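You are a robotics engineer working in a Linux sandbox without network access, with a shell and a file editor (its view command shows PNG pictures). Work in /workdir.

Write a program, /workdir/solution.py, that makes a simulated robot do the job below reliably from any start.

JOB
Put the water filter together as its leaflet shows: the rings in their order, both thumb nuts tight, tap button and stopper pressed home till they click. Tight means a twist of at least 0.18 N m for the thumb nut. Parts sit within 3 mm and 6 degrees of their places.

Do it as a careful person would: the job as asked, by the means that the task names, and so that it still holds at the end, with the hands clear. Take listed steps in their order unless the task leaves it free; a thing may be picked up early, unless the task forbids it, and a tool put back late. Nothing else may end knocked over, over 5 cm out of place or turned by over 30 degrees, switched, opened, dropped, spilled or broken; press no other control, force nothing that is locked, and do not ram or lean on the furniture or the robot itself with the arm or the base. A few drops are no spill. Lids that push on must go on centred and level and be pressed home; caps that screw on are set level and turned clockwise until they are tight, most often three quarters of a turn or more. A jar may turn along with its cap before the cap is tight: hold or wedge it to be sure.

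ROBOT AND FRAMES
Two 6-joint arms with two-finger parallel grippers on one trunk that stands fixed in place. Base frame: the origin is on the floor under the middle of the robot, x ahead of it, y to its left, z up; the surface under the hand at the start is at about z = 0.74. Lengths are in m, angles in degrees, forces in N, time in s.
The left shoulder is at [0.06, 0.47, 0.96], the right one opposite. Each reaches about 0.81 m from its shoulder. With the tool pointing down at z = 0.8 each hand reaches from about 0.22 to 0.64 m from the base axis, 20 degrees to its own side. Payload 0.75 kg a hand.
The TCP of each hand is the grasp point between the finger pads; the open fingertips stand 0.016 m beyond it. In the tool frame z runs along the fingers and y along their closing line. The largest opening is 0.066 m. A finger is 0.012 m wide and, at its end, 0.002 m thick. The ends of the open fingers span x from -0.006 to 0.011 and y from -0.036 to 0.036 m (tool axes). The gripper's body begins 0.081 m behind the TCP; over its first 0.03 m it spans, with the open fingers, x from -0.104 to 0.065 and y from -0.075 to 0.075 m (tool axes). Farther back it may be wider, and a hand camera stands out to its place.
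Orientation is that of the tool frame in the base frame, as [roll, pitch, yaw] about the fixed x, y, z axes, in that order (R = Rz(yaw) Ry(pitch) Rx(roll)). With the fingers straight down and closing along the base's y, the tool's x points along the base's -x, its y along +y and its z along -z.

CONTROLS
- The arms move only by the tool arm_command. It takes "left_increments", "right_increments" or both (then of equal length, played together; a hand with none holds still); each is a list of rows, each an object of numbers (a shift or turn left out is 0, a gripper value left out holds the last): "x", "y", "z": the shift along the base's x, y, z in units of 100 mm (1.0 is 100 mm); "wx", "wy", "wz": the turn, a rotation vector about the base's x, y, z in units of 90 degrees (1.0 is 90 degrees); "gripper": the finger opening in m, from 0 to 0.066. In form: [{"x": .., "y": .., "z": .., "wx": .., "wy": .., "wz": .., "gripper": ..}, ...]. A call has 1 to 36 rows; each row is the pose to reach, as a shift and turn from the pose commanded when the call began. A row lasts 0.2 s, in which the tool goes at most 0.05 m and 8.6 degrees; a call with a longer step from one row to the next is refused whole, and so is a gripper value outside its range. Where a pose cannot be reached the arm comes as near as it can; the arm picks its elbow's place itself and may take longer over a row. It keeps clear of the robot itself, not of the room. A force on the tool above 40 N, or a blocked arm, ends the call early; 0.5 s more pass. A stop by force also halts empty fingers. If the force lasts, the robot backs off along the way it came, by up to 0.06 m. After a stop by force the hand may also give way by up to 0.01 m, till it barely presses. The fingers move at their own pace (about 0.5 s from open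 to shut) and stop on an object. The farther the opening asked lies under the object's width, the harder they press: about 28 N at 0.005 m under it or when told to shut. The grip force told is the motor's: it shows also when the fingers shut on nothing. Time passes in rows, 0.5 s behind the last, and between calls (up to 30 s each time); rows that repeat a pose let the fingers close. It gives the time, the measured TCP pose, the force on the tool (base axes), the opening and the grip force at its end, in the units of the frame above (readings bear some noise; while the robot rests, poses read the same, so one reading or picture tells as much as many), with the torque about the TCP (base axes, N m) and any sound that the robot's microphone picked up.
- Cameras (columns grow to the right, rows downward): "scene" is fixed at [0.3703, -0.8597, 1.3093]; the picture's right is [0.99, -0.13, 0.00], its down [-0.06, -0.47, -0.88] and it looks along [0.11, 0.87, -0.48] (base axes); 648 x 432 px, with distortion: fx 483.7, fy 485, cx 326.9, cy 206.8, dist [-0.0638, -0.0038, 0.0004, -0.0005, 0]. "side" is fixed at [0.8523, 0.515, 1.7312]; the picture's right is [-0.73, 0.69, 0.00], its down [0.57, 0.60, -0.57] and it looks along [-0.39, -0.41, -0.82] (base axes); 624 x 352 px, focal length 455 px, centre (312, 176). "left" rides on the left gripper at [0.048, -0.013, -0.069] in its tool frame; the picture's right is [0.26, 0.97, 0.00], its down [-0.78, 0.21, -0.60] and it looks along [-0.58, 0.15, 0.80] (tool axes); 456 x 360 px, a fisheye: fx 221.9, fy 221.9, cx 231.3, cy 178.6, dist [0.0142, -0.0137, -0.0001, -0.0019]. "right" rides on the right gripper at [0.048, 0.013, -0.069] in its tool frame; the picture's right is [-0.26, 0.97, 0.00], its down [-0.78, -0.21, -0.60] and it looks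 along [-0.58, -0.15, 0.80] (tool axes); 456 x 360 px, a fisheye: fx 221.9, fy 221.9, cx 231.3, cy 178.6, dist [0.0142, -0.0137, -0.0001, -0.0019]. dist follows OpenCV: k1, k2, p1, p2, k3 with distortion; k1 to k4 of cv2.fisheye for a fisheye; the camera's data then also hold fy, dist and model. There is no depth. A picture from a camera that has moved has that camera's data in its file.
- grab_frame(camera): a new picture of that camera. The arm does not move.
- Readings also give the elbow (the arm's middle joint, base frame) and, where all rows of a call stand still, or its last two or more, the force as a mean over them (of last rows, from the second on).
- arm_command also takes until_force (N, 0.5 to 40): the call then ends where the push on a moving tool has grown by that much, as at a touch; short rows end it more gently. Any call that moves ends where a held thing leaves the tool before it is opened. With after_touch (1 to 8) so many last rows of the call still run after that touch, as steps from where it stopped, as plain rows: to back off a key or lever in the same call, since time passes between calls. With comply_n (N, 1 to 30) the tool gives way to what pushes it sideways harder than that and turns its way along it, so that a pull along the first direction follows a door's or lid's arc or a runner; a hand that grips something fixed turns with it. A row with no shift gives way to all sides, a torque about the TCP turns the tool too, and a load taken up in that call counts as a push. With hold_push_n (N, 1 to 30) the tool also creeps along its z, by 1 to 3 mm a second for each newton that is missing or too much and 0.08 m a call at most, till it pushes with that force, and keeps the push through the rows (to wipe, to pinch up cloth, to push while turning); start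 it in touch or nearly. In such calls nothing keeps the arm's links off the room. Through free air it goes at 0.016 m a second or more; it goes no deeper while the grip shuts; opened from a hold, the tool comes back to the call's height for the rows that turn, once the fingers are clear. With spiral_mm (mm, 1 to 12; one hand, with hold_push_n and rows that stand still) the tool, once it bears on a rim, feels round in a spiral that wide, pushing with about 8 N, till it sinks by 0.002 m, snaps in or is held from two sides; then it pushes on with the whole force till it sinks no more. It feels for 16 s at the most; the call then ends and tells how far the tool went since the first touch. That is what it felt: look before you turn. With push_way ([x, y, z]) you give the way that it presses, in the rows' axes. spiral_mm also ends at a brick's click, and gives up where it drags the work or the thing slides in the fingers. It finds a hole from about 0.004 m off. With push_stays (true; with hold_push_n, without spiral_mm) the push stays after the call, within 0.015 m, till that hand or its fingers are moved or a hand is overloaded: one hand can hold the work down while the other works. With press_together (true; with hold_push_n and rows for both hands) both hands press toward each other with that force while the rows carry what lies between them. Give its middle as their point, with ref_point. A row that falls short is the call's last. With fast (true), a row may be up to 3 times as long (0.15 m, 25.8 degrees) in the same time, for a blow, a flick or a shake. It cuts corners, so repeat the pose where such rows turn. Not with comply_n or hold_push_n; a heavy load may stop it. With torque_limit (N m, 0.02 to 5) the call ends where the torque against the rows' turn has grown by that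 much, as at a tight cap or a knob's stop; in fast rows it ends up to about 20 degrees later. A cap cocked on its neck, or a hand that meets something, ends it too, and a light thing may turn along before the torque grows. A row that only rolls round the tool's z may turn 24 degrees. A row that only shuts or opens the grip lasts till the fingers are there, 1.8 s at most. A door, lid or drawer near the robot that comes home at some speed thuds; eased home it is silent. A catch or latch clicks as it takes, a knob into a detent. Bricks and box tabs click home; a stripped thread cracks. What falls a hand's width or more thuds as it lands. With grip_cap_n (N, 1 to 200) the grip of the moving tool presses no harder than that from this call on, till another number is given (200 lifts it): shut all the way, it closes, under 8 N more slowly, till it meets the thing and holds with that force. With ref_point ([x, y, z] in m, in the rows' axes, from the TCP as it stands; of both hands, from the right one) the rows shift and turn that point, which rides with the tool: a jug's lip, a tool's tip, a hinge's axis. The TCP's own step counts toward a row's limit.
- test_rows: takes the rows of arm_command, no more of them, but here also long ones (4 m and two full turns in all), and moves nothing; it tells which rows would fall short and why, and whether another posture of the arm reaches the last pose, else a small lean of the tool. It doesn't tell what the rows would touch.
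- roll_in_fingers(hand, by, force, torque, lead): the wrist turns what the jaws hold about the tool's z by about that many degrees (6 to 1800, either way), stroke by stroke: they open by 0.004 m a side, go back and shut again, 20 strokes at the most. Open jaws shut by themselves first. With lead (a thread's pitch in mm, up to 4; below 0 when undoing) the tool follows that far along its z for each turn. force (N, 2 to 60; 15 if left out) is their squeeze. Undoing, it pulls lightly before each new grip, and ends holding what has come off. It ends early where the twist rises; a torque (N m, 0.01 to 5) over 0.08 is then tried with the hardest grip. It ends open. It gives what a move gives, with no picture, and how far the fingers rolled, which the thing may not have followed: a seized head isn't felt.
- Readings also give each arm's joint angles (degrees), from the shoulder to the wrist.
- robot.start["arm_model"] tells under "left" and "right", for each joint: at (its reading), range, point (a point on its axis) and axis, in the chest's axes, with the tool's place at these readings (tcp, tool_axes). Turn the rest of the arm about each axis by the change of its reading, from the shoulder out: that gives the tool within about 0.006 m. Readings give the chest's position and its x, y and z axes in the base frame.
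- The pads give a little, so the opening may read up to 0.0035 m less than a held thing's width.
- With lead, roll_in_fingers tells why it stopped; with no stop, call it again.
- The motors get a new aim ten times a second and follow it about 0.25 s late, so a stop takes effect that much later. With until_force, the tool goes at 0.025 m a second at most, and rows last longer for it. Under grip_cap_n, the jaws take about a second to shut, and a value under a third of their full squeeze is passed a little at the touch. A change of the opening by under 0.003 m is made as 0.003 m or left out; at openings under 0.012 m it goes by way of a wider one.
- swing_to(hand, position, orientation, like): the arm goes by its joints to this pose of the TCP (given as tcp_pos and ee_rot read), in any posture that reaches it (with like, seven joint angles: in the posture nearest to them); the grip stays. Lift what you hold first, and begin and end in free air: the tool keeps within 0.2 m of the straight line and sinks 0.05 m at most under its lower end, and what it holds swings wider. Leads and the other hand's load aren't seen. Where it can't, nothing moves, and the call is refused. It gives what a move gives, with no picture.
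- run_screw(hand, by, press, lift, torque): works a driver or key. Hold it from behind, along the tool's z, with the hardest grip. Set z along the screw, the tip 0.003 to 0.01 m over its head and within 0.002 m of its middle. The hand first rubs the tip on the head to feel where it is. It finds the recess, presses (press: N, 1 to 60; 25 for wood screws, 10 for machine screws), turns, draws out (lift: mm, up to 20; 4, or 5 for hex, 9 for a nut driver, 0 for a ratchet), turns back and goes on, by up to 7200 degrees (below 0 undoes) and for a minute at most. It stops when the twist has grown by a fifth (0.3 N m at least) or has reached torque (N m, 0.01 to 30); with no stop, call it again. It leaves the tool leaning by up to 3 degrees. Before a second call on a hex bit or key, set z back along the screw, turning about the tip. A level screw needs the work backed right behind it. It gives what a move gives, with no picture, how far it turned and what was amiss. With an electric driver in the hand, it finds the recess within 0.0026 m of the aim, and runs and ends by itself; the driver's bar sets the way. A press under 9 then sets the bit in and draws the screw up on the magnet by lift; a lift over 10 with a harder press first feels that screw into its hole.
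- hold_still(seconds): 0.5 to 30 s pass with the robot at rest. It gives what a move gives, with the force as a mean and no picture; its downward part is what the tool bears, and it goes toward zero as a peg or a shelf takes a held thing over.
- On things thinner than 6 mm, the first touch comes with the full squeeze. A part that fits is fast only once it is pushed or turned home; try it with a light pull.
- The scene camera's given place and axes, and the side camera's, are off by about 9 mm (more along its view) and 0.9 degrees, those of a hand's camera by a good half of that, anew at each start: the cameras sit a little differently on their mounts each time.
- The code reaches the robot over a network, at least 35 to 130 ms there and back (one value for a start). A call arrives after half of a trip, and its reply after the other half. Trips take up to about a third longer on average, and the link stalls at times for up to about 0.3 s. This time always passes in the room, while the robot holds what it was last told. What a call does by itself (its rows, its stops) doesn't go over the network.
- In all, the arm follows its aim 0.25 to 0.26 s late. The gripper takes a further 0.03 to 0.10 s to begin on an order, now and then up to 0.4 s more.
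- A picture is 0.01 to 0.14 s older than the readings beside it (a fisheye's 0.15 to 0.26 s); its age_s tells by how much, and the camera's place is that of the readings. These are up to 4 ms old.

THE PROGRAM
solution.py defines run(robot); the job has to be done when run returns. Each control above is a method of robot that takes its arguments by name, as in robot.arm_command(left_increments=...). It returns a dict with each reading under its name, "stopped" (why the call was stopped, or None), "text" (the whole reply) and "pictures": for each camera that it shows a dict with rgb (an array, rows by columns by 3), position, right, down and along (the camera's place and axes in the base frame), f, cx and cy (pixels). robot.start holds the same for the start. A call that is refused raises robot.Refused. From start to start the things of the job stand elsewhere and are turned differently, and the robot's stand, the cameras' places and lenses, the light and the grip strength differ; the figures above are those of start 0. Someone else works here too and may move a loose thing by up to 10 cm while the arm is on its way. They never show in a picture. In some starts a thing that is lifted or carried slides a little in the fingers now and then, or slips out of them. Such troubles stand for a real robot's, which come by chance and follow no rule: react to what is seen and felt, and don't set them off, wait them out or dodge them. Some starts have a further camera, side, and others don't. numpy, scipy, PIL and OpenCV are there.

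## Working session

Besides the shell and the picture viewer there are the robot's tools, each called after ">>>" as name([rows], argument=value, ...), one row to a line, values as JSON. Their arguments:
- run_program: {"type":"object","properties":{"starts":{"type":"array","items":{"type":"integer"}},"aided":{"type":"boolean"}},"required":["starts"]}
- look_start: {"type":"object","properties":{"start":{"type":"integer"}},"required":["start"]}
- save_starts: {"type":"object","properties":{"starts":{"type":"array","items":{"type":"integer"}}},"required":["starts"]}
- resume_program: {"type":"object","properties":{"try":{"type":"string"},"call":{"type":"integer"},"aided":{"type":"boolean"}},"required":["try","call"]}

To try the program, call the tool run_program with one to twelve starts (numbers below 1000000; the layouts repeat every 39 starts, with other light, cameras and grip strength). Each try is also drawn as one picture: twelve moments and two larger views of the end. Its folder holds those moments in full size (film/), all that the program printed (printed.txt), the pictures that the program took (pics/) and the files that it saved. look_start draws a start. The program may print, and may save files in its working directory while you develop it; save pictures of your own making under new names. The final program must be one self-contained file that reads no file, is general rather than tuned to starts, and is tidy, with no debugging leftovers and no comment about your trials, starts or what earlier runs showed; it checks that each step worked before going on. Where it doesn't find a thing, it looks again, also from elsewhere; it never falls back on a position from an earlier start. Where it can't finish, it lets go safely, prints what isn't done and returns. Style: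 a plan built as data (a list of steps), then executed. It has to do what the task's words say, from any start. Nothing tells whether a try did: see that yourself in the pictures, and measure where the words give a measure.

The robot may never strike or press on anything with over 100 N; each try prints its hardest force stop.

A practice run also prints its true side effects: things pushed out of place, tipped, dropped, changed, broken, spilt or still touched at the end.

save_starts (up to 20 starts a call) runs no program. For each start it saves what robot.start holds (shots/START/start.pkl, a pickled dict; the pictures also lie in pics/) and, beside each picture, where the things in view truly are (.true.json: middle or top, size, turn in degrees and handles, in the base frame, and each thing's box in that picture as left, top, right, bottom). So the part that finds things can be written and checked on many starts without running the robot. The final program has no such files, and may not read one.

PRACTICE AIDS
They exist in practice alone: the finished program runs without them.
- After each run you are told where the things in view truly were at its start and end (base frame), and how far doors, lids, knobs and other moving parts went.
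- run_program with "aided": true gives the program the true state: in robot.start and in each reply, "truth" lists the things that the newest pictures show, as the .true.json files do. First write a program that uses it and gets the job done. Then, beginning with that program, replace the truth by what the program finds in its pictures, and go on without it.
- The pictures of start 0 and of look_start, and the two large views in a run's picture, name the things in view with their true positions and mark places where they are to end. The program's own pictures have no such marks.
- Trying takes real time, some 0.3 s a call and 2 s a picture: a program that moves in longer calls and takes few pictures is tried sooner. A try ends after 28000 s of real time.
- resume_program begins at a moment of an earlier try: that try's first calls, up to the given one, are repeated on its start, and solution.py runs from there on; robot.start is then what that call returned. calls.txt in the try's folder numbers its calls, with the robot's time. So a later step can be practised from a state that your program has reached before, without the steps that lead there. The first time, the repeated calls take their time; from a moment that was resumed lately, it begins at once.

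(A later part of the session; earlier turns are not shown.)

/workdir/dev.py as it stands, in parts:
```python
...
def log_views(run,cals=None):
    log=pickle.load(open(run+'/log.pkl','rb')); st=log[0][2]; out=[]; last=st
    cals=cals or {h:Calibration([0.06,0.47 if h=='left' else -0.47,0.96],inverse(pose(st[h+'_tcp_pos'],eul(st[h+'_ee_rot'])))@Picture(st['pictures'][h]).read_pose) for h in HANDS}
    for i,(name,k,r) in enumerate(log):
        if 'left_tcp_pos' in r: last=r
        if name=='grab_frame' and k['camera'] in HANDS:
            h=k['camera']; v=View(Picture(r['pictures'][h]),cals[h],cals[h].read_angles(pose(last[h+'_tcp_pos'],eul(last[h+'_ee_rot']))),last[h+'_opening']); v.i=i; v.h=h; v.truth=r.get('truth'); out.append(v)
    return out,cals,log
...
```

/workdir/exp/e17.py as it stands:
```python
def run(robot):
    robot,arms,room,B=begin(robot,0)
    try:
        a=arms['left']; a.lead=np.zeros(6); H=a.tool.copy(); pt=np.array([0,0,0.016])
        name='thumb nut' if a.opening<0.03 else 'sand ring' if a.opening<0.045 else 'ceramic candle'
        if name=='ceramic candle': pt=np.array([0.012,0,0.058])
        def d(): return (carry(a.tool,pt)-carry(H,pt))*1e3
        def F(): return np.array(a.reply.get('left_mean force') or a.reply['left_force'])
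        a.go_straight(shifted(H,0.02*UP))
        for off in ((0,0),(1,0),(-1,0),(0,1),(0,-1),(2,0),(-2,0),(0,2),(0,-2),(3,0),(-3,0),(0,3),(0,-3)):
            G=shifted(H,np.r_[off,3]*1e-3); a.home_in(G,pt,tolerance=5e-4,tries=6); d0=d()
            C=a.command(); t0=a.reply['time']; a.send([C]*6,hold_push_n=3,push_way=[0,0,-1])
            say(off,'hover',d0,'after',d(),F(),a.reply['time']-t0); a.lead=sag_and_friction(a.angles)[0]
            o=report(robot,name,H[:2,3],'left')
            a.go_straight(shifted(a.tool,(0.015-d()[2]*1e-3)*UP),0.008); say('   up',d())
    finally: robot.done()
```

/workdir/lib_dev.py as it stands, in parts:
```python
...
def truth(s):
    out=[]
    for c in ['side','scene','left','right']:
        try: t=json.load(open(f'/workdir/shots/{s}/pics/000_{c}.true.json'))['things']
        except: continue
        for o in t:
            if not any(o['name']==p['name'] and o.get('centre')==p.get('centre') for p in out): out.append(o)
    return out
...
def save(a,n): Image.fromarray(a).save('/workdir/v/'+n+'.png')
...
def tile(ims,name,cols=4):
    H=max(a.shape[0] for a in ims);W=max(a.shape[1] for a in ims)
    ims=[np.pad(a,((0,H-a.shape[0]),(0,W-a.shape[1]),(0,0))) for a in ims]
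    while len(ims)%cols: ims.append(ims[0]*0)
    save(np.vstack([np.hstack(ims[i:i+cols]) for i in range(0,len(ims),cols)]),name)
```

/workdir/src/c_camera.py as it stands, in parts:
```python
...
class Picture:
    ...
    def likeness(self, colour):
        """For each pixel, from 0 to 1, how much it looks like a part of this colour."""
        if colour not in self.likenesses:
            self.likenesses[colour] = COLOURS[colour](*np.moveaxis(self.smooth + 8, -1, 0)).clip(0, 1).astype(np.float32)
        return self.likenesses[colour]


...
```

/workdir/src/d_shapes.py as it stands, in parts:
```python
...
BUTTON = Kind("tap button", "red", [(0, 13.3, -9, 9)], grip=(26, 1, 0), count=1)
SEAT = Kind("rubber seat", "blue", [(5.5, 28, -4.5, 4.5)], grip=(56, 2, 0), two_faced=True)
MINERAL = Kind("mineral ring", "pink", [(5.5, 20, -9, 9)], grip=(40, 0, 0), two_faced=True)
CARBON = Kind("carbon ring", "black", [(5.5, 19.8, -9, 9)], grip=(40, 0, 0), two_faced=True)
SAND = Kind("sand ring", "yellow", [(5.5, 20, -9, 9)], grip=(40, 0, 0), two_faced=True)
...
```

```bash
cd /workdir && cat src/f_arm.py src/g_room.py src/h_grasps.py
```

```text
# ---------------------------------------------------------------- moving an arm

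WIDE_OPEN = 0.066
# The joints are springs with dry friction that grows with their load.
LINK_WEIGHTS = (16.0, 10.0, 4.0)
SAG = np.radians([0.0, 0.205, 0.18, 0.55, 0.45, 0.0])
GIVE = np.radians([0.44, 0.205, 0.18, 0.9, 0.8, 2.8])
STICTION = np.radians([0.26, 0.11, 0.11, 0.1, 0.08, 0.27])
DRAG = np.radians([0.0, 0.1, 0.1, 0.0, 0.0, 0.0])


class Trouble(Exception):
    """A step did not work out."""


def sag_and_friction(angles, push=(0.0, 0.0, 0.0)):
    """How far a command has to lead each joint to bear the arm and a push at the tool, and how much more to move it."""
    *frames, tool = joint_frames(angles)
    ends = [T[:3, 3] for T in (frames[1], frames[2], frames[4], tool)]
    levers = [weight * (end - start) for weight, start, end in zip(LINK_WEIGHTS, ends, ends[1:])]
    weight = np.array([T[:3, axis] @ np.cross(sum(levers[first:], np.zeros(3)), UP)
                       for T, axis, first in zip(frames, JOINT_AXES, (0, 0, 1, 2, 2, 3))])
    load = np.dot(push, jacobian(angles)[:3])
    return SAG * weight + GIVE * load, STICTION + DRAG * abs(weight + load)


def straight_path(start, goal, step, turn_step=5.0):
    """Evenly spaced poses on the line from start (left out) to goal."""
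    shift, vector = goal[:3, 3] - start[:3, 3], turn_vector(goal[:3, :3] @ start[:3, :3].T)
    count = max(1, math.ceil(norm(shift) / step), math.ceil(deg(norm(vector)) / turn_step))
    return np.array([pose(start[:3, 3] + part * shift, turn(part * vector) @ start[:3, :3])
                     for part in np.arange(1, count + 1) / count])


def joint_path(postures, step=0.03, turn_step=6.5):
    """Postures along the joints' straight way through the given ones (the first left out), a row apart."""
    path = []
    for start, end in zip(postures, postures[1:]):
        tools = joint_frames(np.linspace(start, end, 9))[-1]
        shift = norm(np.diff(tools[:, :3, 3], axis=0), axis=1).max()
        swing = Rotation.from_matrix(tools[1:, :3, :3] @ np.swapaxes(tools[:-1, :3, :3], 1, 2)).magnitude().max()
        count = math.ceil(max(8 * shift / step, deg(8 * swing) / turn_step, deg(abs(end - start).max()) / 10, 1e-3))
        path.extend(np.linspace(start, end, count + 1)[1:])


class Arm:
    """One arm, moved in true poses. It keeps track of its command (the aim) and of how far that leads each joint."""

    def __init__(self, robot, name):
        self.robot, self.name = robot, name
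        start = robot.start
        shoulder = np.add(start["chest position"], start["arm_model"][name]["point"][1])
        mount = inverse(self.read_pose(start)) @ Picture(start["pictures"][name]).read_pose
        self.calibration = Calibration(shoulder, mount)
        self.held = None
        self.note(start)
        self.lead = sag_and_friction(self.angles)[0]
        self.aim = self.calibration.read_tool(self.angles + self.lead)
        self.aim_checks = 0

    def read_pose(self, reply):
        rotation = Rotation.from_euler("xyz", reply[self.name + "_ee_rot"], degrees=True)
        return pose(reply[self.name + "_tcp_pos"], rotation.as_matrix())

    def note(self, reply):
        self.reply = reply
        self.angles = self.calibration.read_angles(self.read_pose(reply))
        self.opening = reply[self.name + "_opening"]

    @property
    def tool(self):
        return self.calibration.tool(self.angles)

    def send(self, aims, grip=None, **options):
        """Plays aims as rows and tells whether the call ran to its end."""
        rows = []
        for T in [*straight_path(self.aim, aims[0], 0.04, 8)[:-1], *aims]:
            shift, vector = T[:3, 3] - self.aim[:3, 3], turn_vector(T[:3, :3] @ self.aim[:3, :3].T)
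            rows.append(dict(zip(("x", "y", "z", "wx", "wy", "wz"), np.r_[shift / 0.1, vector / rad(90)].round(6).tolist())))
            if grip is not None:
                rows[-1]["gripper"] = float(np.clip(grip, 0, WIDE_OPEN))
        self.note(self.robot.arm_command(**{self.name + "_increments": rows}, **options))
        self.aim = aims[-1]
        if self.reply["stopped"]:
            self.aim, self.aim_checks, self.lead = self.read_pose(self.reply), 1, np.zeros(6)
        return not self.reply["stopped"]

    def follow(self, postures, grip=None, push=(0.0, 0.0, 0.0), free=True, **options):
        """Goes through the postures, leading each joint by its sag and friction. Tells whether it got to the end."""
        last, run = self.angles, np.zeros(6)
        for batch in np.array_split(postures, math.ceil(len(postures) / 31)):
            aims = []
            for posture in batch:
                sag, friction = sag_and_friction(posture, push)
                self.lead = (self.lead + 12 * (posture - last)).clip(sag - friction, sag + friction)
                run = np.where(run * (posture - last) < 0, 0, run) + posture - last
                aims.append(self.calibration.read_tool(posture + self.lead))
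                last = posture
            if not self.send(aims + aims[-1:] * 2, grip, **options):
                return False
        if free:
            self.check_aim(last + self.lead, abs(run) > rad(1.5))
        return True

    def check_aim(self, aimed, sliding):
        """Corrects the aim as it is believed to stand, by where the joints have come to rest in free air."""
        sag, friction = sag_and_friction(self.angles)
        lead = np.where(sliding, self.lead, (aimed - self.angles).clip(sag - friction, sag + friction))
        step = difference(self.aim, self.calibration.read_tool(self.angles + lead))
        self.aim_checks = 1 if norm(step[:3]) > 0.006 else min(self.aim_checks + 1, 4)
        self.aim = nudged(self.aim, step / self.aim_checks)

    def go_straight(self, goal, step=0.015, **options):
        postures = self.calibration.angles(straight_path(self.tool, goal, step))
        if comfort(postures).min() < -rad(7):
            raise Trouble(f"the {self.name} arm cannot go there in a straight line")
        return self.follow(postures, **options)

    def home_in(self, goal, point, back=UP, tolerance=6e-4, tries=8):
        """Brings a point of the tool to where it is in the goal pose, arriving from the same side each time."""
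        sideways = unit(np.cross(UP, goal[:3, 3] - self.calibration.shoulder[:3, 3]))
        away = 0.016 * back + 0.009 * sideways
        poses = [*straight_path(self.tool, shifted(goal, 0.7 * away), 0.015), *straight_path(shifted(goal, 0.7 * away), goal, 0.004)]
        self.follow(self.calibration.angles(np.array(poses)))
        for count in range(tries):
            miss = carry(goal, point) - carry(self.tool, point)
            if norm(miss - 0.75 * (miss @ back) * back) < tolerance * (1 + 0.1 * count):
                break
            aim = self.aim
            self.send([shifted(aim, miss * max(0.7 - 0.2 * count, 0.3) + part * away) for part in (1, 1, 0.7, 0.45, 0.2, 0, 0, 0)])
            self.aim = aim

    def creep(self, way, force, rows):
        """Creeps along a way till the tool pushes with the force, for so many rows. Tells how far it went."""
        before, start = self.angles, self.tool[:3, 3]
        if self.send([self.aim] * rows, hold_push_n=force, push_way=way.tolist()):
            sag, friction = sag_and_friction(self.angles, force * way)
            self.lead = (self.lead + 12 * (self.angles - before)).clip(sag - friction, sag + friction)
            reached = self.calibration.read_tool(self.angles + self.lead)
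            self.aim, self.aim_checks = shifted(self.aim, way * (way @ (reached - self.aim)[:3, 3])), 1
        return (self.tool[:3, 3] - start) @ way

    def relax(self):
        """Takes back any push, so that the tool stays where it is when the fingers open."""
        self.lead = sag_and_friction(self.angles)[0]
        self.send([self.calibration.read_tool(self.angles + self.lead)] * 2)

        self.send([self.aim] * 3, opening)

    def look(self):
        picture = Picture(self.robot.grab_frame(camera=self.name)["pictures"][self.name])
        return View(picture, self.calibration, self.angles, self.opening)


# ---------------------------------------------------------------- keeping clear

BOARD_SIZE = np.array([0.165, 0.44])
PLATFORM_FRONT, PLATFORM_TOP = 0.17, 0.833


def finger_balls():
    """Points on one finger (y outward from its pad), each with the room it should keep."""
    balls = []
    for z in (16, 9, 1, -8, -18, -30, -42, -56, -70):
        back = 16 - z
        xs = np.linspace(-1.9 - 0.36 * min(back, 73), 29 if z < -45 else 7.8 + 0.205 * back, 2 + (back > 10) + (back > 40))
        balls += [(x, y, z, 0.05 * back) for x in xs for y in (0.1 * back, min(1.9 + 0.43 * back, 27))]
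    return 1e-3 * np.array(balls)


FINGER_BALLS = finger_balls()
HAND_BALLS = 1e-3 * np.array(
    [(x, y, z, 22) for z in (-100, -128) for x, y in
     [(x, y) for x in (-20, 20) for y in (-56, -19, 19, 56)] + [(x, y) for x in (-85, -52) for y in (-14, 14)]]
    + [(48, 0, -72, 22), (45, 0, -100, 22), (0, 0, -160, 40), (0, 0, -200, 44)])


def gripper_balls(opening):
    finger = FINGER_BALLS + [0, opening / 2, 0, 0]
    return np.vstack([finger, finger * [1, -1, 1, 1], HAND_BALLS])


def arm_balls(calibration, postures, opening, load=None):
    """Centres [posture, ball, axis] and radii of balls that cover the forearm, the gripper and what it holds."""
    frames = calibration.frames(postures)
    balls = gripper_balls(opening)
    if load is not None:
        rim = carry(load.pose, load.kind.rims[::6, :3])
        balls = np.vstack([balls, np.column_stack([rim, np.full(len(rim), 0.002)])])
    forearm = np.outer([0, 0.06, 0.12, 0.18, 0.24], UP)
    return (np.concatenate([carry(frames[-1], balls[:, :3]), carry(frames[2], forearm)], axis=1),
            np.r_[balls[:, 3], 0.05, 0.04, 0.035, 0.035, 0.04])


def box_distance(excess):
    """Distance from a box, given how far points lie beyond it along each axis."""
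    return norm(excess.clip(0), axis=-1) + excess.max(-1).clip(max=0)


class Room:
    """What stands around: the table, the board, the parts and the robot."""

    def __init__(self, arms):
        self.arms, self.things = arms, []
        self.board = None

    def beyond_board(self, points):
        """How far points lie outside the board, along each of its axes."""
        return abs(carry(inverse(self.board), points)) - np.r_[BOARD_SIZE, (BOARD - TABLE) / 2]

    def ground_distance(self, points):
        if self.board is None:
            return points[..., 2] - BOARD - BASE.top
        return np.minimum(points[..., 2] - TABLE, box_distance(self.beyond_board(points)))

    def clearance(self, arm, postures, opening, load=None, ignore=(), things=None):
        """For each posture the least room that the arm and its load keep, at most 0.03."""
        room = np.full(len(postures), -1.0)
        allowed = np.flatnonzero(comfort(postures) > 0)
        for first in range(0, len(allowed), 500):
            index = allowed[first:first + 500]
            points, radii = arm_balls(arm.calibration, postures[index], opening, load)
            gaps = np.minimum(self.ground_distance(points), self.robot_distance(arm, points) - 0.008) - radii
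            for thing in self.things if things is None else things:
                if thing not in ignore and thing.holder is None:
                    near = norm(points - thing.place, axis=-1) < thing.kind.extent + radii + 0.03
                    distance = thing.kind.distance(carry(inverse(thing.pose), points[near]))
                    gaps[near] = np.minimum(gaps[near], distance - np.broadcast_to(radii, near.shape)[near])
            room[index] = gaps.min(1).clip(max=0.03)
        return room

    def robot_distance(self, arm, points):
        """Distance from the platform, the arm's own foot and the other arm."""
        distance = box_distance(points[..., ::2] - [PLATFORM_FRONT, PLATFORM_TOP])
        shoulder = arm.calibration.shoulder[:3, 3]
        distance = np.minimum(distance, box_distance(np.stack(
            [norm(points[..., :2] - shoulder[:2], axis=-1) - 0.075, points[..., 2] - shoulder[2] - 0.04], -1)))
        for other in self.arms:
            if other is not arm:
                centres, radii = arm_balls(other.calibration, other.angles[None], other.opening, other.held)
                near = norm(points - centres[0].mean(0), axis=-1) < 0.55
                if near.any():
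                    gaps, nearest = cKDTree(centres[0]).query(points[near], distance_upper_bound=0.15)
                    distance[near] = np.minimum(distance[near], gaps - np.r_[radii, 0][nearest] - 0.005)
        return distance

    def route(self, arm, goal, opening):
        """Postures on a clear way to the goal: straight for the joints, or raised from the shoulder on the way."""
        ends = self.clearance(arm, np.array([arm.angles, goal]), opening, arm.held)
        wanted = min(0.02, ends.min() - 0.001)
        best, most = None, -1.0
        for up, down in sorted(np.ndindex(6, 6), key=sum):
            lift = np.radians([0, -1, 0, 0, 0, 0]) * np.array([0, 5, 10, 16, 24, 34])[:, None]
            corners = [arm.angles] + [arm.angles + lift[up]] * bool(up) + [goal + lift[down]] * bool(down) + [goal]
            path = joint_path(corners, 0.012, 4)
            room = self.clearance(arm, path, opening, arm.held)
            from_ends = np.minimum(np.arange(len(path)) + 1, np.arange(len(path))[::-1])
            spare = (room - np.minimum(0.02, wanted + 0.002 * from_ends)).min()
            if spare > most:
                best, most = corners, spare
            if spare >= 0:
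                break
        if most < -0.012:
            raise Trouble(f"no clear way for the {arm.name} arm")
        return joint_path(best)

    def travel(self, arm, goal, grip=None):
        if not arm.follow(self.route(arm, goal, max(arm.opening, grip or 0)), grip):
            raise Trouble(f"the {arm.name} arm was stopped: {arm.reply['stopped']}")


# ---------------------------------------------------------------- choosing grasps

PINCH = np.array([0.003, 0.0, 0.011])
FINGERS_DOWN = np.diag([-1.0, 1.0, -1.0])
FLIP = pose(rotation=np.diag([1.0, -1.0, -1.0]))
SPINS = np.array([spun(angle) for angle in np.radians(np.arange(0, 360, 12))])


def grasp_pose(kind, lean, rise=0.0, side=0):
    """The tool in a part's frame, closing across its axis and leaning from it by so many degrees."""
    R = turn([0, -rad(lean), 0]) @ FINGERS_DOWN
    height = kind.grip_height + rise if abs(lean) < 90 else max(kind.grip_height - 2 * abs(kind.grip_height), kind.bottom + 0.009) - rise
    if kind is STOPPER or 60 < abs(lean) < 120:
        height = kind.grip_height + rise * math.cos(rad(lean))
    return pose([0, side * kind.grip_radius, height] - R @ PINCH, R)


def grasps_of(kind):
    """All the ways to hold a kind of part, and what each costs."""
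    choices = [(lean, rise, side) for lean in range(-174, 180, 6) for rise in (0, 0.002, 0.004)
               for side in ((-1, 1) if kind.grip_radius else (0,))]
    return (np.array([grasp_pose(kind, *choice) for choice in choices]),
            np.array([abs(math.sin(rad(lean))) ** 2 + 150 * rise + 0.3 * (lean < 0) for lean, rise, _ in choices]))


def gap_for(kind, spare=0.016):
    return min(kind.width + spare, WIDE_OPEN)


def way_back(tools):
    """The steepest way out from between open fingers."""
    across = tools[..., :3, 1]
    way = UP - across * across[..., 2:]
    return way / norm(way, axis=-1, keepdims=True)


def rate_tools(room, arm, tools, opening, heights, things=None, ways=None):
    """A cost for each pose of the tool, infinite if it or the way back from it is out of reach or blocked."""
    cost = np.where(tools[:, 2, 2] < -0.15, 0.0, np.inf)
    ways = way_back(tools) if ways is None else np.broadcast_to(ways, (len(tools), 3))
    least = np.full(len(tools), 0.01)
    for height in heights:
        index = np.flatnonzero(np.isfinite(cost))
        postures = arm.calibration.angles(shifted(tools[index], height * ways[index]))
        least[index] = np.minimum(least[index], room.clearance(arm, postures, opening, things=things))
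        strain = np.exp(-comfort(postures).clip(0) / rad(8)) * 3 + 0.15 * np.nan_to_num(postures[:, 3] ** 2 + postures[:, 5] ** 2)
        cost[index] = np.where(least[index] > 0.001, np.maximum(cost[index], strain), np.inf)
    return cost + 3 * np.exp(-least / 0.002)


def rate_grasps(room, arm, part, grasps, opening, heights, things=None, ways=None):
    """For each grasp the best pose of the tool round the part's axis, and its cost."""
    tools = (part @ SPINS)[None] @ grasps[:, None]
    cost = rate_tools(room, arm, tools.reshape(-1, 4, 4), opening, heights, things, ways).reshape(tools.shape[:2])
    best = np.arange(len(grasps)), cost.argmin(1)
    return tools[best], cost[best]
```

```bash
cd /workdir && cat mk.sh dev.py lib_dev.py exp/log.py exp/phys.py exp/e19.py exp/e21.py exp/e22.py exp/e23.py
```

```text
#!/bin/bash
cd /workdir; cat src/*.py exp/log.py "$@" > solution.py; python -m py_compile solution.py
import sys,glob
for _f in sorted(glob.glob('/workdir/src/*.py')): exec(compile(open(_f).read(),_f,'exec'))
from lib_dev import *
np.set_printoptions(precision=2,suppress=True,linewidth=200)
def eul(e): return Rotation.from_euler('xyz',e,degrees=True).as_matrix()
def dots(a,uvs,k=2,col=(0,255,0),r=12):
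    for u in uvs: cv2.circle(a,tuple(np.rint(((u+.5)*k-.5)*16).astype(int)),r,col,-1,cv2.LINE_AA,4)
    return a
from scipy.optimize import least_squares
KIND={k.name:k for k in KINDS}; KIND['filter base']=BASE
def true_thing(o):
    k=KIND[o['name']]; c=np.array(o['centre'])
    if k is BASE:
        y=rad(o['yaw']); return Thing(k,pose([c[0]-0.0195*math.sin(y),c[1]+0.0195*math.cos(y),BOARD],turn([0,0,y-math.pi/2])),np.array([1e-3,1e-3,1e-5,1e-5,1e-5,0.01]))
    if o['tilt']==0:
        z=min((TABLE,BOARD),key=lambda z:abs(z-o['foot_top_z'][0])); c[2]=z-k.bottom if abs(z-o['foot_top_z'][0])<0.002 else c[2]
        return Thing(k,pose(c),np.array([3e-4,3e-4,1e-4,1e-4,1e-4,1e-4]))
def log_views(run,cals=None):
    log=pickle.load(open(run+'/log.pkl','rb')); st=log[0][2]; out=[]; last=st
    cals=cals or {h:Calibration([0.06,0.47 if h=='left' else -0.47,0.96],inverse(pose(st[h+'_tcp_pos'],eul(st[h+'_ee_rot'])))@Picture(st['pictures'][h]).read_pose) for h in HANDS}
    for i,(name,k,r) in enumerate(log):
        if 'left_tcp_pos' in r: last=r
        if name=='grab_frame' and k['camera'] in HANDS:
            h=k['camera']; v=View(Picture(r['pictures'][h]),cals[h],cals[h].read_angles(pose(last[h+'_tcp_pos'],eul(last[h+'_ee_rot']))),last[h+'_opening']); v.i=i; v.h=h; v.truth=r.get('truth'); out.append(v)
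    return out,cals,log
def overlay(v,things,k=2,others=(),gam=1):
    a=up((255*(v.picture.rgb/255.)**gam).astype(np.uint8),k)
    for t in things:
        e=expected_edges(v,t,list(things)+list(others))
        if e: dots(a,e.pixels[e.outline],k,r=10+2*k); dots(a,e.pixels[~e.outline],k,(255,0,255),r=10+2*k)
    return a
import pickle, json, numpy as np, cv2
from PIL import Image
def load(s): return pickle.load(open(f'/workdir/shots/{s}/start.pkl','rb'))
def truth(s):
    out=[]
    for c in ['side','scene','left','right']:
        try: t=json.load(open(f'/workdir/shots/{s}/pics/000_{c}.true.json'))['things']
        except: continue
        for o in t:
            if not any(o['name']==p['name'] and o.get('centre')==p.get('centre') for p in out): out.append(o)
    return out
def up(a,k): return cv2.resize(a,None,fx=k,fy=k,interpolation=cv2.INTER_CUBIC)
def save(a,n): Image.fromarray(a).save('/workdir/v/'+n+'.png')
import glob, os
def montage(files,name,cols=4,k=1,crop=None):
    ims=[]
    for f in files:
        a=np.array(Image.open(f).convert('RGB'))
        if crop: a=a[crop[1]:crop[3],crop[0]:crop[2]]
        a=up(a,k) if k!=1 else a.copy()
        cv2.putText(a,os.path.basename(f)[:-4],(5,18),0,0.6,(255,0,255),2); ims.append(a)
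    tile(ims,name,cols)
def tile(ims,name,cols=4):
    H=max(a.shape[0] for a in ims);W=max(a.shape[1] for a in ims)
    ims=[np.pad(a,((0,H-a.shape[0]),(0,W-a.shape[1]),(0,0))) for a in ims]
    while len(ims)%cols: ims.append(ims[0]*0)
    save(np.vstack([np.hstack(ims[i:i+cols]) for i in range(0,len(ims),cols)]),name)
import pickle, time
class Logged:
    def __init__(s,r): s.r=r; s.start=r.start; s.Refused=r.Refused; s.log=[('start',{},dict(r.start))]
    def __getattr__(s,n):
        def f(**k):
            r=getattr(s.r,n)(**k); s.log.append((n,k,dict(r))); return r
        return f
    def done(s): pickle.dump(s.log,open('log.pkl','wb'))
def say(*a): open('out.txt','a').write(' '.join(str(np.round(x,2)) if isinstance(x,(np.ndarray,float)) else str(x) for x in a)+'\n')
np.set_printoptions(suppress=True,linewidth=200)
DOWN=np.diag([-1.,1,-1])
def toolR(az,tilt=0,roll=0): return turn([0,0,rad(az)])@turn([0,-rad(tilt),0])@DOWN@turn([0,0,rad(roll)])
def radial(a,p): s=a.calibration.shoulder[:3,3]; return deg(math.atan2(p[1]-s[1],p[0]-s[0]))
import json
class LArm(Arm):
    def send(s,commands,grip=None,**o):
        ok=super().send(commands,grip,**o); r=s.reply
        for l in r['text'].split('\n'):
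            if not l.startswith(('left','right','time','chest')): say('   TXT',l)
        return ok
def things(r,name): return [o for o in r['truth'] if o['name']==name]
def nearest(r,name,p): return min(things(r,name),key=lambda o:norm(np.array(o['centre'])[:len(p)]-p),default=None)
def report(robot,name,p,cam='side'):
    r=robot.grab_frame(camera=cam); o=nearest(r,name,p); b=things(r,'filter base')
    say('TRUTH',name,o and (o['centre'],o['yaw'],o['tilt']),'base',b and (b[0]['centre'],b[0]['yaw'],b[0]['tilt'])); return o
def base_pose(b): y=rad(b['yaw']); return pose([b['centre'][0]-0.0195*math.sin(y),b['centre'][1]+0.0195*math.cos(y),BOARD],turn([0,0,y-math.pi/2]))
def begin(robot,start):
    robot=Logged(robot); resumed='arm_model' not in robot.start or robot.start.get('time',0)>0.1
    if resumed: robot.start=pickle.load(open(f'/workdir/shots/{start}/start.pkl','rb'))
    arms={h:LArm(robot,h) for h in HANDS}
    for h,a in arms.items(): a.calibration.errors=np.array(json.load(open('/workdir/cals.json'))[f'runs/005_start{start}'][h])
    if resumed:
        r=robot.hold_still(seconds=0.5)
        for a in arms.values(): a.note(r); a.lead=sag_and_friction(a.angles)[0]; a.aim=a.calibration.read_tool(a.angles+a.lead)
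    import sys; sys.path.insert(0,'/workdir'); import lib_dev
    T=robot.grab_frame(camera='side')['truth']; room=Room(list(arms.values())); K={k.name:k for k in KINDS}
    for o in T:
        if o['name']=='filter base': B=base_pose(o); room.things.append(Thing(BASE,B))
        elif o['name'] in K: room.things.append(Thing(K[o['name']],pose(o['centre'])))
    room.board=base_pose(things({'truth':lib_dev.truth(start)},'filter base')[0])@pose([0.0395,0,-0.006])
    return robot,arms,room,B
def miss(a,goal,pt,tag=''): say(tag,'miss',(carry(goal,pt)-carry(a.tool,pt))*1e3,np.degrees(turn_vector(goal[:3,:3]@a.tool[:3,:3].T)),a.reply.get(a.name+'_mean force') or a.reply[a.name+'_force'],a.reply['time'])
Q=np.array([0.003,0,0.011])
def find(room,kind,p): return min([t for t in room.things if t.kind is kind],key=lambda t:norm(t.place[:2]-p))
def plan(room,t,target,entry,arms=None):
    G,c0=grasps_of(t.kind); best=None; t0=time.time()
    for a in arms or room.arms:
        T1,c1=rate_grasps(room,a,t.pose,G,gap_for(t.kind),(0,0.02,0.05)); ok=np.isfinite(c1)
        if not ok.any(): continue
        T2,c2=rate_grasps(room,a,target,G[ok],gap_for(t.kind,0.008),(0,entry/2,entry+0.016),[x for x in room.things if x is not t]+[Thing(t.kind,target)],UP)
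        c=c0[ok]+c1[ok]+c2; i=c.argmin()
        if best is None or c[i]<best[0]: best=(c[i],a,T1[ok][i],T2[i],G[ok][i])
    say('plan',t.kind.name,best[0],best[1].name,'lean',deg(angle_between(best[4][:3,2],-UP)),np.degrees(best[1].calibration.angles(best[2])),np.degrees(best[1].calibration.angles(best[3])),time.time()-t0)
    return best[1:]
def park(room,a): room.travel(a,a.calibration.angles(pose([0.27,a.calibration.shoulder[1,3]*1.1,1.08],toolR(0,0))),0.066)
def take(robot,room,a,t,T1,G):
    back=way_back(T1); room.travel(a,a.calibration.angles(shifted(T1,0.05*back)),gap_for(t.kind))
    a.home_in(shifted(T1,0.012*back),PINCH,back,0.001,2); a.go_straight(T1,0.004); miss(a,T1,PINCH,'pick')
    a.set_grip(0); say('opening',a.opening*1e3); p=t.place.copy(); t.holder=a.calibration; t.pose=inverse(G); a.held=t
    a.go_straight(shifted(T1,0.05*UP)); o=report(robot,t.kind.name,p[:2],a.name)
    if o and norm(np.array(o['centre'])[:2]-p[:2])<0.02: say('in hand',carry(inverse(a.tool),o['centre'])*1e3,t.place*1e3)
def let_go(a,spare=0.010):
    t=a.held; t.pose=a.tool@t.pose; t.holder=None; a.held=None; a.relax(); a.set_grip(gap_for(t.kind,spare))
def sweeps(room,a,nut,leans,things):
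    best=None
    for lean in leans:
        G=grasp_pose(NUT,lean,0.002); az=np.radians(np.arange(0,720,4)); tools=np.array([nut@spun(-x)@G for x in az]); q=a.calibration.angles(tools)
        ok=np.tile((room.clearance(a,q[:90],0.04,things=things)>0.002)&(comfort(q[:90])>rad(4)),2); ok[1:]&=np.nan_to_num(abs(np.diff(q,axis=0)).max(1),nan=9)<rad(13)
        run=0
        for i,o in enumerate(ok):
            run=run+1 if o else 0
            if best is None or run>best[0]: best=(run,lean,az[i-run+1:i+1],G)
    say('sweep',best[0]*4,best[1],np.degrees(best[2][[0,-1]])); return best[2],best[3]
def run(robot):
    robot,arms,room,B=begin(robot,0)
    try:
        a=arms['left']; rod=np.array([0.438,0.134,0.971]); pt=PINCH
        def st(tag): say(tag,(carry(a.tool,pt)-rod-0.003*UP)*1e3,'F',np.array(a.reply.get('left_mean force') or a.reply['left_force']).round(0),'M',a.reply['left_moment'],'op',a.opening*1e3,a.reply['time'])
        a.set_grip(0.04); a.lead=np.zeros(6); a.go_straight(shifted(a.tool,0.05*UP)); park(room,arms['right'])
        room.things=[Thing(BASE,B),Thing(CANDLE,pose([0.438,0.134,0.925]))]
        az,G=sweeps(room,a,pose(rod-0.007*UP),[48],room.things); az=az[-26:]
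        def tools(az): return np.array([pose(rod)@spun(-x)@G for x in az])
        room.travel(a,a.calibration.angles(shifted(tools(az)[0],0.04*UP))); a.go_straight(tools(az)[0],0.006)
        for i in range(27):
            st('open'); a.set_grip(0)
            ok=a.follow(a.calibration.angles(tools(az[1:])),push=-10*UP*(i>15),torque_limit=0.2); st('turned'); o=report(robot,'thumb nut',rod[:2],'left'); rod=np.array(o['centre'])
            a.shift([np.zeros(3)]*3,grip=0.04); a.lead=a.lead if i<=15 and ok else sag_and_friction(a.angles)[0]
            now=min(range(len(az)),key=lambda k:norm(turn_vector(tools(az)[k][:3,:3].T@a.tool[:3,:3])))
            a.follow(a.calibration.angles(tools(az[now::-1])))
    finally: robot.done()
def run(robot):
    robot,arms,room,B=begin(robot,0)
    try:
        for a in arms.values(): park(room,a)
        def put(t,target,entry,force,name):
            a,T1,T2,G=plan(room,t,target,entry); take(robot,room,a,t,T1,G); a.look(); pt=carry(inverse(G),[0,0,t.kind.bottom])
            if t.kind is TANK: a.go_straight(shifted(T1,0.1*UP)); a.look()
            H=shifted(T2,entry*UP); room.travel(a,a.calibration.angles(shifted(H,0.02*UP))); miss(a,shifted(H,0.02*UP),pt,'over'); o=report(robot,name,target[:2,3],a.name); robot.grab_frame(camera='scene')
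            if o: say('in hand',carry(inverse(a.tool),o['centre'])*1e3,t.place*1e3)
            if t.kind is TANK and o:
                t.spread=LOOSE.copy(); v=a.look(); adjust([v],[t],(12,8,5,3,2)); say('fit',t.place*1e3,(a.tool@t.pose)[:3,2:].T*1e3,agreement([v],t))
                Tt=a.tool@t.pose; D=pose(target[:3,3],turn_onto(Tt[:3,2],UP)@Tt[:3,:3]); T2=D@inverse(t.pose); pt=carry(t.pose,[0,0,t.kind.bottom])
            H=shifted(T2,0.014*UP); a.go_straight(shifted(T2,entry*UP+0.01*UP)); a.home_in(H,pt); miss(a,H,pt,'hover'); report(robot,name,target[:2,3],a.name); say('CALLS',len(robot.log))
            for f in force:
                d=a.creep(-UP,f,8); miss(a,T2,pt,f'creep {f} {d*1e3:.1f}'); report(robot,name,target[:2,3],a.name)
            let_go(a); report(robot,name,target[:2,3],a.name); a.go_straight(shifted(a.tool,0.04*UP)); report(robot,name,target[:2,3],a.name); robot.grab_frame(camera='scene'); park(room,a)
        put(find(room,TANK,[0,0]),B@pose([0,0,0.1334+0.0525]),0.095,(3,3,8),'upper tank')
        put(find(room,LID,[0,0]),B@pose([0,0,0.1334+0.1045+0.008]),0.014,(3,3,8),'tank lid')
        put(find(room,STOPPER,[0,0]),B@pose([0,0,0.1334+0.1045+0.008+0.017+0.002]),0.014,(3,3,6,10,15,20),'filler stopper')
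    finally: robot.done()
def run(robot):
    robot,arms,room,B=begin(robot,0)
    try:
        a=arms['right']; T0=a.tool.copy(); a.go_straight(shifted(T0,0.02*UP)); o=report(robot,'filler stopper',T0[:2,3],'right'); l=nearest(robot.log[-1][2],'tank lid',T0[:2,3]); say(l['centre'])
        pt=carry(inverse(a.tool),o['centre']); G=pose(np.array(l['centre'])+0.035*UP-T0[:3,:3]@pt,T0[:3,:3]); a.home_in(G,pt); d=a.creep(-UP,3,8); say(d); T=a.tool.copy(); q=a.angles.copy()
        for f in (6,10,14,18,22,26,30,34,38):
            ok=a.follow(np.array([q,q]),push=-f*UP,free=False); miss(a,T,pt,f'push {f}'); say(a.opening*1e3); report(robot,'filler stopper',T0[:2,3],'right')
            if not ok or 'heard' in a.reply: break
        a.relax(); miss(a,T,pt,'relaxed'); a.set_grip(0.05);  miss(a,T,pt,'open'); report(robot,'filler stopper',T0[:2,3],'right'); a.go_straight(shifted(T,0.04*UP)); miss(a,shifted(T,0.04*UP),pt,'up'); a.look()
    finally: robot.done()
SURVEY=np.radians([[25,-21,116,-11,84,126],[22,-17,114,-24,102,-4],[14,9,85,-24,81,-122],[-6,36,47,-29,92,-122],[-28,21,72,-27,68,-79],[-68,25,60,20,77,-129],[-56,13,74,-2,97,-47],[-48,-3,102,14,104,25],[-68,0,98,35,91,83],[-36,37,43,37,100,92],[-33,-25,123,34,68,74],[4,20,68,8,100,25]])
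REST=np.radians([5,-28,112,0,95,5])
def run(robot):
    robot=Logged(robot); arms=[Arm(robot,h) for h in HANDS]; room=Room(arms)
    try:
        M={'left':1,'right':np.array([-1,1,1,-1,1,-1])}
        for a in arms: room.travel(a,REST*M[a.name],0.066)
        for a in arms:
            for q in SURVEY: room.travel(a,q*M[a.name]); a.look()
            room.travel(a,REST*M[a.name])
    finally: robot.done()
```

```bash
cd /workdir && cat > t1.py <<'E'
from dev import *
s=sys.argv[1]
V,cals,log=log_views(f'runs/030_start{s}')
tile([v.picture.rgb for v in V[:12]],'a',4); tile([v.picture.rgb for v in V[12:]],'b',4)
st=log[0][2]; print(st['pictures'].keys(), [r['time'] for n,k,r in log if 'time' in r][-1], len(log))
E
python t1.py 24; cat sv1.py | head -40; ls runs/030_start24
```

```text
dict_keys(['scene', 'right', 'left', 'side']) 101.6 53
exec(open('dev.py').read())
st=load(0); rng=np.random.default_rng(0)
pic=Picture(st['pictures']['left']); M=inverse(pose(st['left_tcp_pos'],eul(st['left_ee_rot'])))@pic.read_pose
cal=Calibration([0.06,0.47,0.96],M)
Q=np.radians(rng.uniform([-75,-50,40,-50,45,-130],[25,45,135,50,118,130],(60000,6))).round(3); Q=np.radians(np.degrees(Q).round())
T=cal.tool(Q); p=T[:,:3,3]
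ok=(p[:,2]>1.03)&(p[:,2]<1.09)&(p[:,0]>0.24)&(p[:,0]<0.6)&(p[:,1]>-0.02)&(p[:,1]<0.62)&(T[:,2,2]<-0.78)
Q=Q[ok]; print(len(Q)); Q=Q[:1500]
G=np.array([[x,y,0.76] for x in np.arange(0.19,0.73,0.04) for y in np.arange(-0.08,0.62,0.04)])
imp=np.where(G[:,0]<0.6,1,0.5)*np.where(G[:,1]<0,0.5,1)
W=[];I=[];D=[]
for q in Q:
    v=View(pic,cal,q,0.066); C=v.camera(); P=carry(inverse(C),G); s=v.sees(P,[],C)&pic.contains(pic.project(P),12); d=norm(P,axis=1); c=(C[2,3]-0.76)/d
    W.append(s*(c>0.6)*c*(0.35/d)**2); D.append((G-C[:3,3])/d[:,None])
    S=pic.slopes(P[s]); J=np.concatenate([S,np.cross(P[s][:,None],S)],2).reshape(-1,6); H=np.linalg.inv(np.linalg.inv(J.T@J*0.1+1e-3*np.eye(6))+np.diag(np.r_[[5e-4]*3,[1e-3]*3]**2))
    A=np.hstack([cal.camera_slopes(q),adjoint(inverse(C))[:,[0,1,5]]]); I.append(A.T@H@A)
W=np.array(W);I=np.array(I);D=np.array(D); P0=np.diag(np.r_[cal.spread,1,1,1]**-2.)
R=W[:,:,None,None]*(np.eye(3)-D[...,None]*D[...,None,:])
def score(Rs,Is): return (imp*np.log(np.linalg.det(Rs+0.15*np.eye(3)))).sum(-1)/imp.sum()*6+np.linalg.slogdet(Is+P0)[1]*0.5
N=12; sel=[]
for it in range(N*3):
    if len(sel)==N: sel.pop(0)
    sel.append(int(score(R[sel].sum(0)+R,I[sel].sum(0)+I).argmax()))
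print(np.degrees(np.sqrt(np.diag(np.linalg.inv(I[sel].sum(0)+P0)))[:6]))
cnt=(W[sel]>0).sum(0).reshape(14,-1); print(cnt)
order=[max(sel,key=lambda i:Q[i,0])]; import itertools
d=lambda a,b:abs((Q[a]-Q[b])*[3,3,2,1,1,0.7]).max()
best=sorted(sel,key=lambda i:Q[i,0])
for _ in range(20000):
    i,j=sorted(rng.integers(0,N+1,2)); n=best[:i]+best[i:j][::-1]+best[j:]
    f=lambda o:sum(d(a,b) for a,b in zip(o,o[1:]))-2*Q[o[-1],0]
    if f(n)<f(best): best=n
for i in best: print(np.degrees(Q[i]).round().astype(int).tolist(),cal.tool(Q[i])[:3,3],cal.tool(Q[i])[:3,2])
calls.txt
film
film.png
log.pkl
pics
printed.txt
solution.py
```

View /workdir/v/a.png

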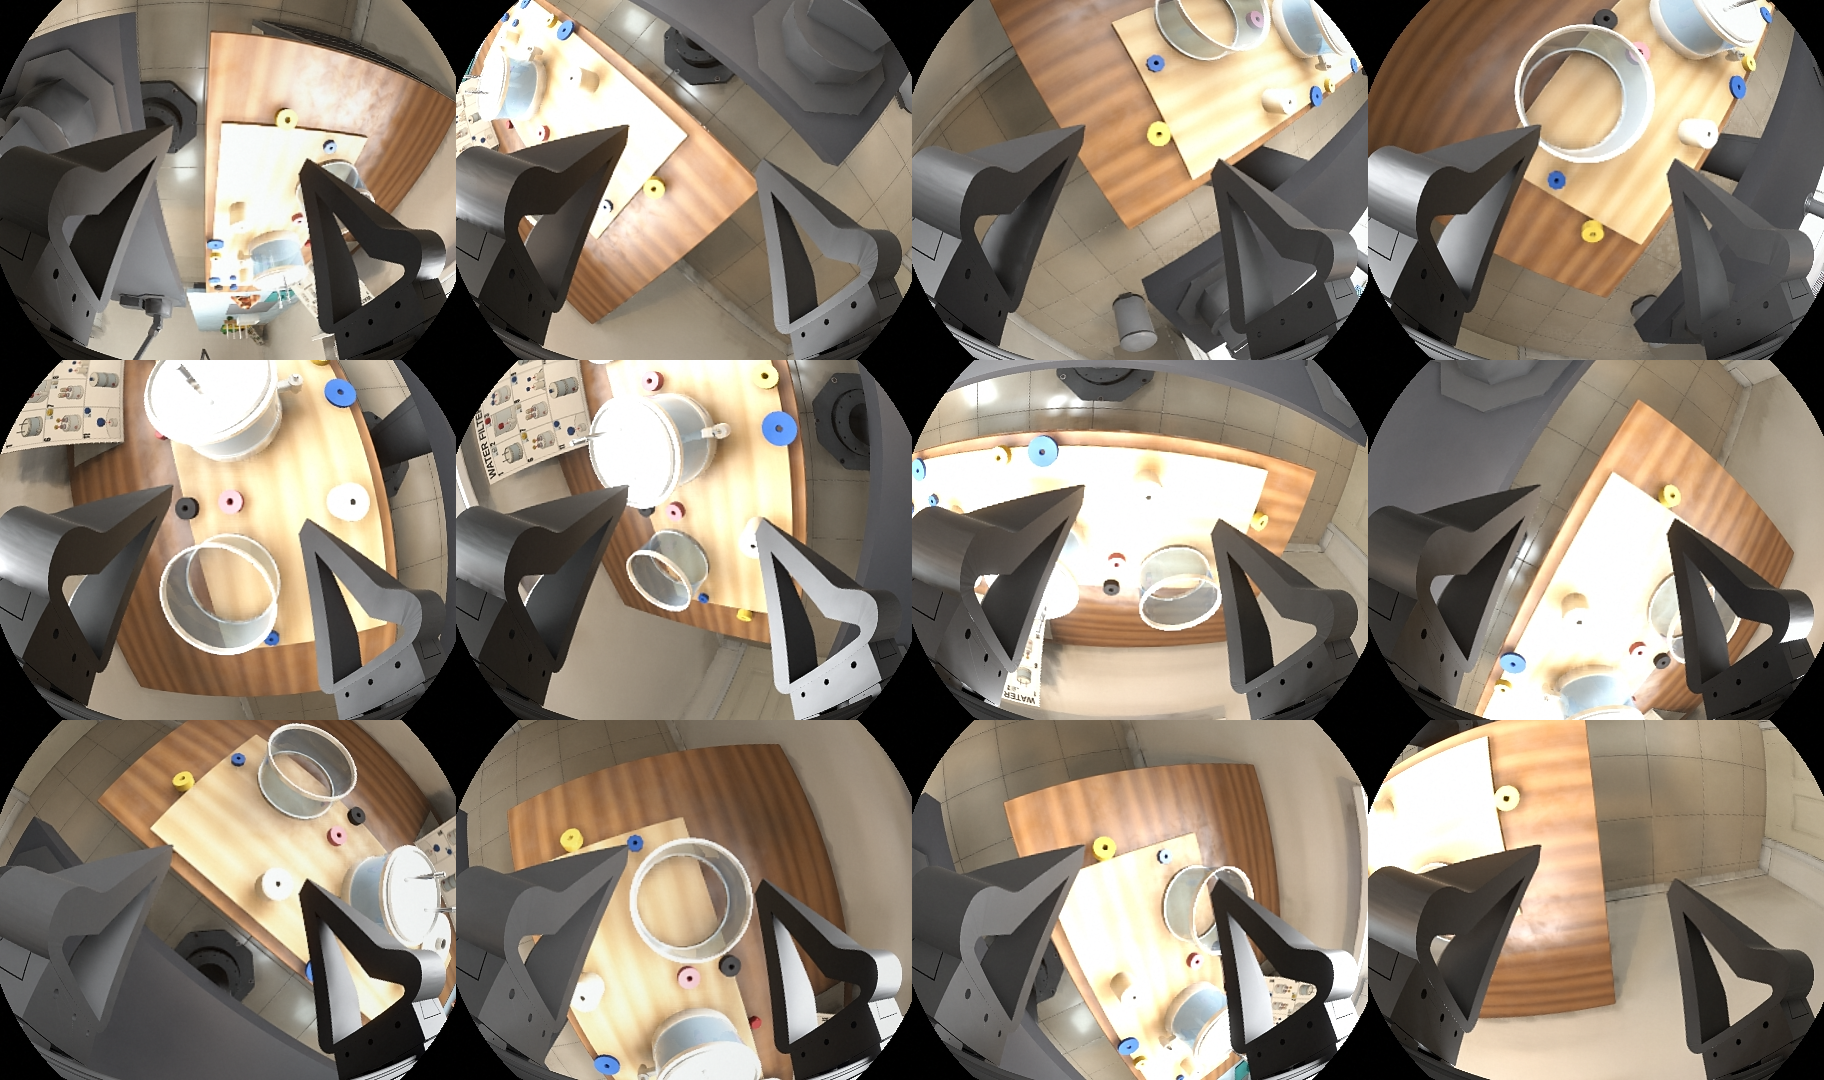

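```bash
cd /workdir && cat > t2.py <<'E'
from dev import *
a=np.full((700,1500,3),255,np.uint8)
col={'filter base':(0,0,0),'upper tank':(0,200,200),'tank lid':(150,150,0),'ceramic candle':(150,150,150),'rubber seat':(0,0,255),'thumb nut':(0,150,255),'filler stopper':(150,0,255),'mineral ring':(255,120,180),'carbon ring':(60,60,60),'sand ring':(230,200,0)}
names={}
P=lambda x,y:(int(750-y*1000),int(800-x*1000))
for s in range(39):
    for o in truth(s):
        names.setdefault(o['name'],[]).append(o.get('centre'))
        if o['name'] in col:
            c=o['centre']; cv2.circle(a,P(c[0],c[1]),9 if o['name'] in('filter base','upper tank','tank lid') else 4,col[o['name']],-1 if o['tilt']<3 else 1)
for y in np.arange(-.7,.71,.1): cv2.line(a,P(.1,y),P(.8,y),(220,220,220)); cv2.putText(a,f'{y:.1f}',P(.12,y),0,.4,(0,0,0))
for x in np.arange(.2,.81,.1): cv2.line(a,P(x,-.7),P(x,.7),(220,220,220)); cv2.putText(a,f'{x:.1f}',P(x,.73),0,.4,(0,0,0))
for y in (.47,-.47): cv2.circle(a,P(.06,y),553,(255,0,0),1)
save(a,'a')
for n,v in names.items(): v=np.array([x for x in v if x]); print(n,len(v),v.min(0) if len(v) else '',v.max(0) if len(v) else '')
print(truth(0)[0])
E
python t2.py
```

```text
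filter base 39 [ 0.4  -0.12  0.86] [0.61 0.1  0.86]
rubber seat 78 [ 0.22 -0.54  0.75] [0.66 0.38 0.76]
mineral ring 78 [ 0.21 -0.58  0.75] [0.7  0.48 0.76]
upper tank 39 [0.45 0.15 0.8 ] [0.64 0.43 0.8 ]
carbon ring 78 [ 0.21 -0.53  0.76] [0.66 0.52 0.76]
ceramic candle 78 [ 0.21 -0.49  0.77] [0.64 0.42 0.78]
sand ring 78 [ 0.21 -0.44  0.76] [0.66 0.48 0.76]
tank lid 39 [ 0.4  -0.48  0.77] [ 0.64 -0.19  0.77]
thumb nut 78 [ 0.21 -0.54  0.75] [0.59 0.52 0.76]
filler stopper 39 [ 0.29 -0.49  0.75] [0.68 0.19 0.76]
{'name': 'filter base', 'centre': [0.417, 0.096, 0.861], 'size': [0.176, 0.215, 0.219], 'yaw': -93.0, 'tilt': 0, 'foot_top_z': [0.752, 0.971], 'box': [280, 141, 357, 238]}
```

View /workdir/v/a.png

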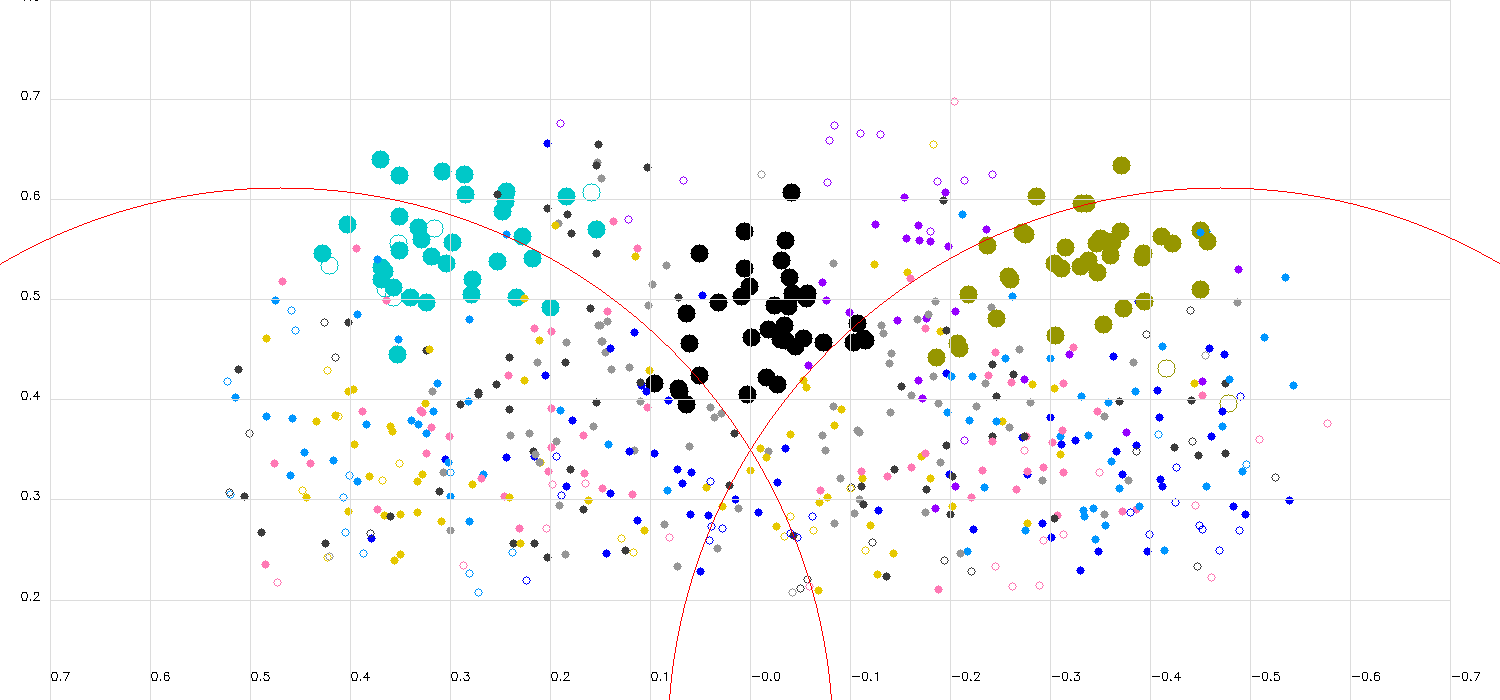

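```bash
cd /workdir && cat > t1.py <<'E'
from dev import *
ims=[]
for s,i in [(28,4),(28,16),(20,17),(32,18),(17,5),(6,17)]:
    V,cals,log=log_views(f'runs/030_start{s}'); p=V[i].picture
    a=np.zeros_like(p.rgb,float)+200
    for c,rgb in dict(black=(0,0,0),blue=(0,0,255),red=(255,0,0),pink=(255,0,255),yellow=(0,200,0)).items():
        l=p.likeness(c)[...,None]; a=a*(1-l)+l*np.array(rgb)
    ims+=[p.rgb,a.astype(np.uint8)]
tile(ims,'a',4)
E
python t1.py
```

```text
(no output)
```

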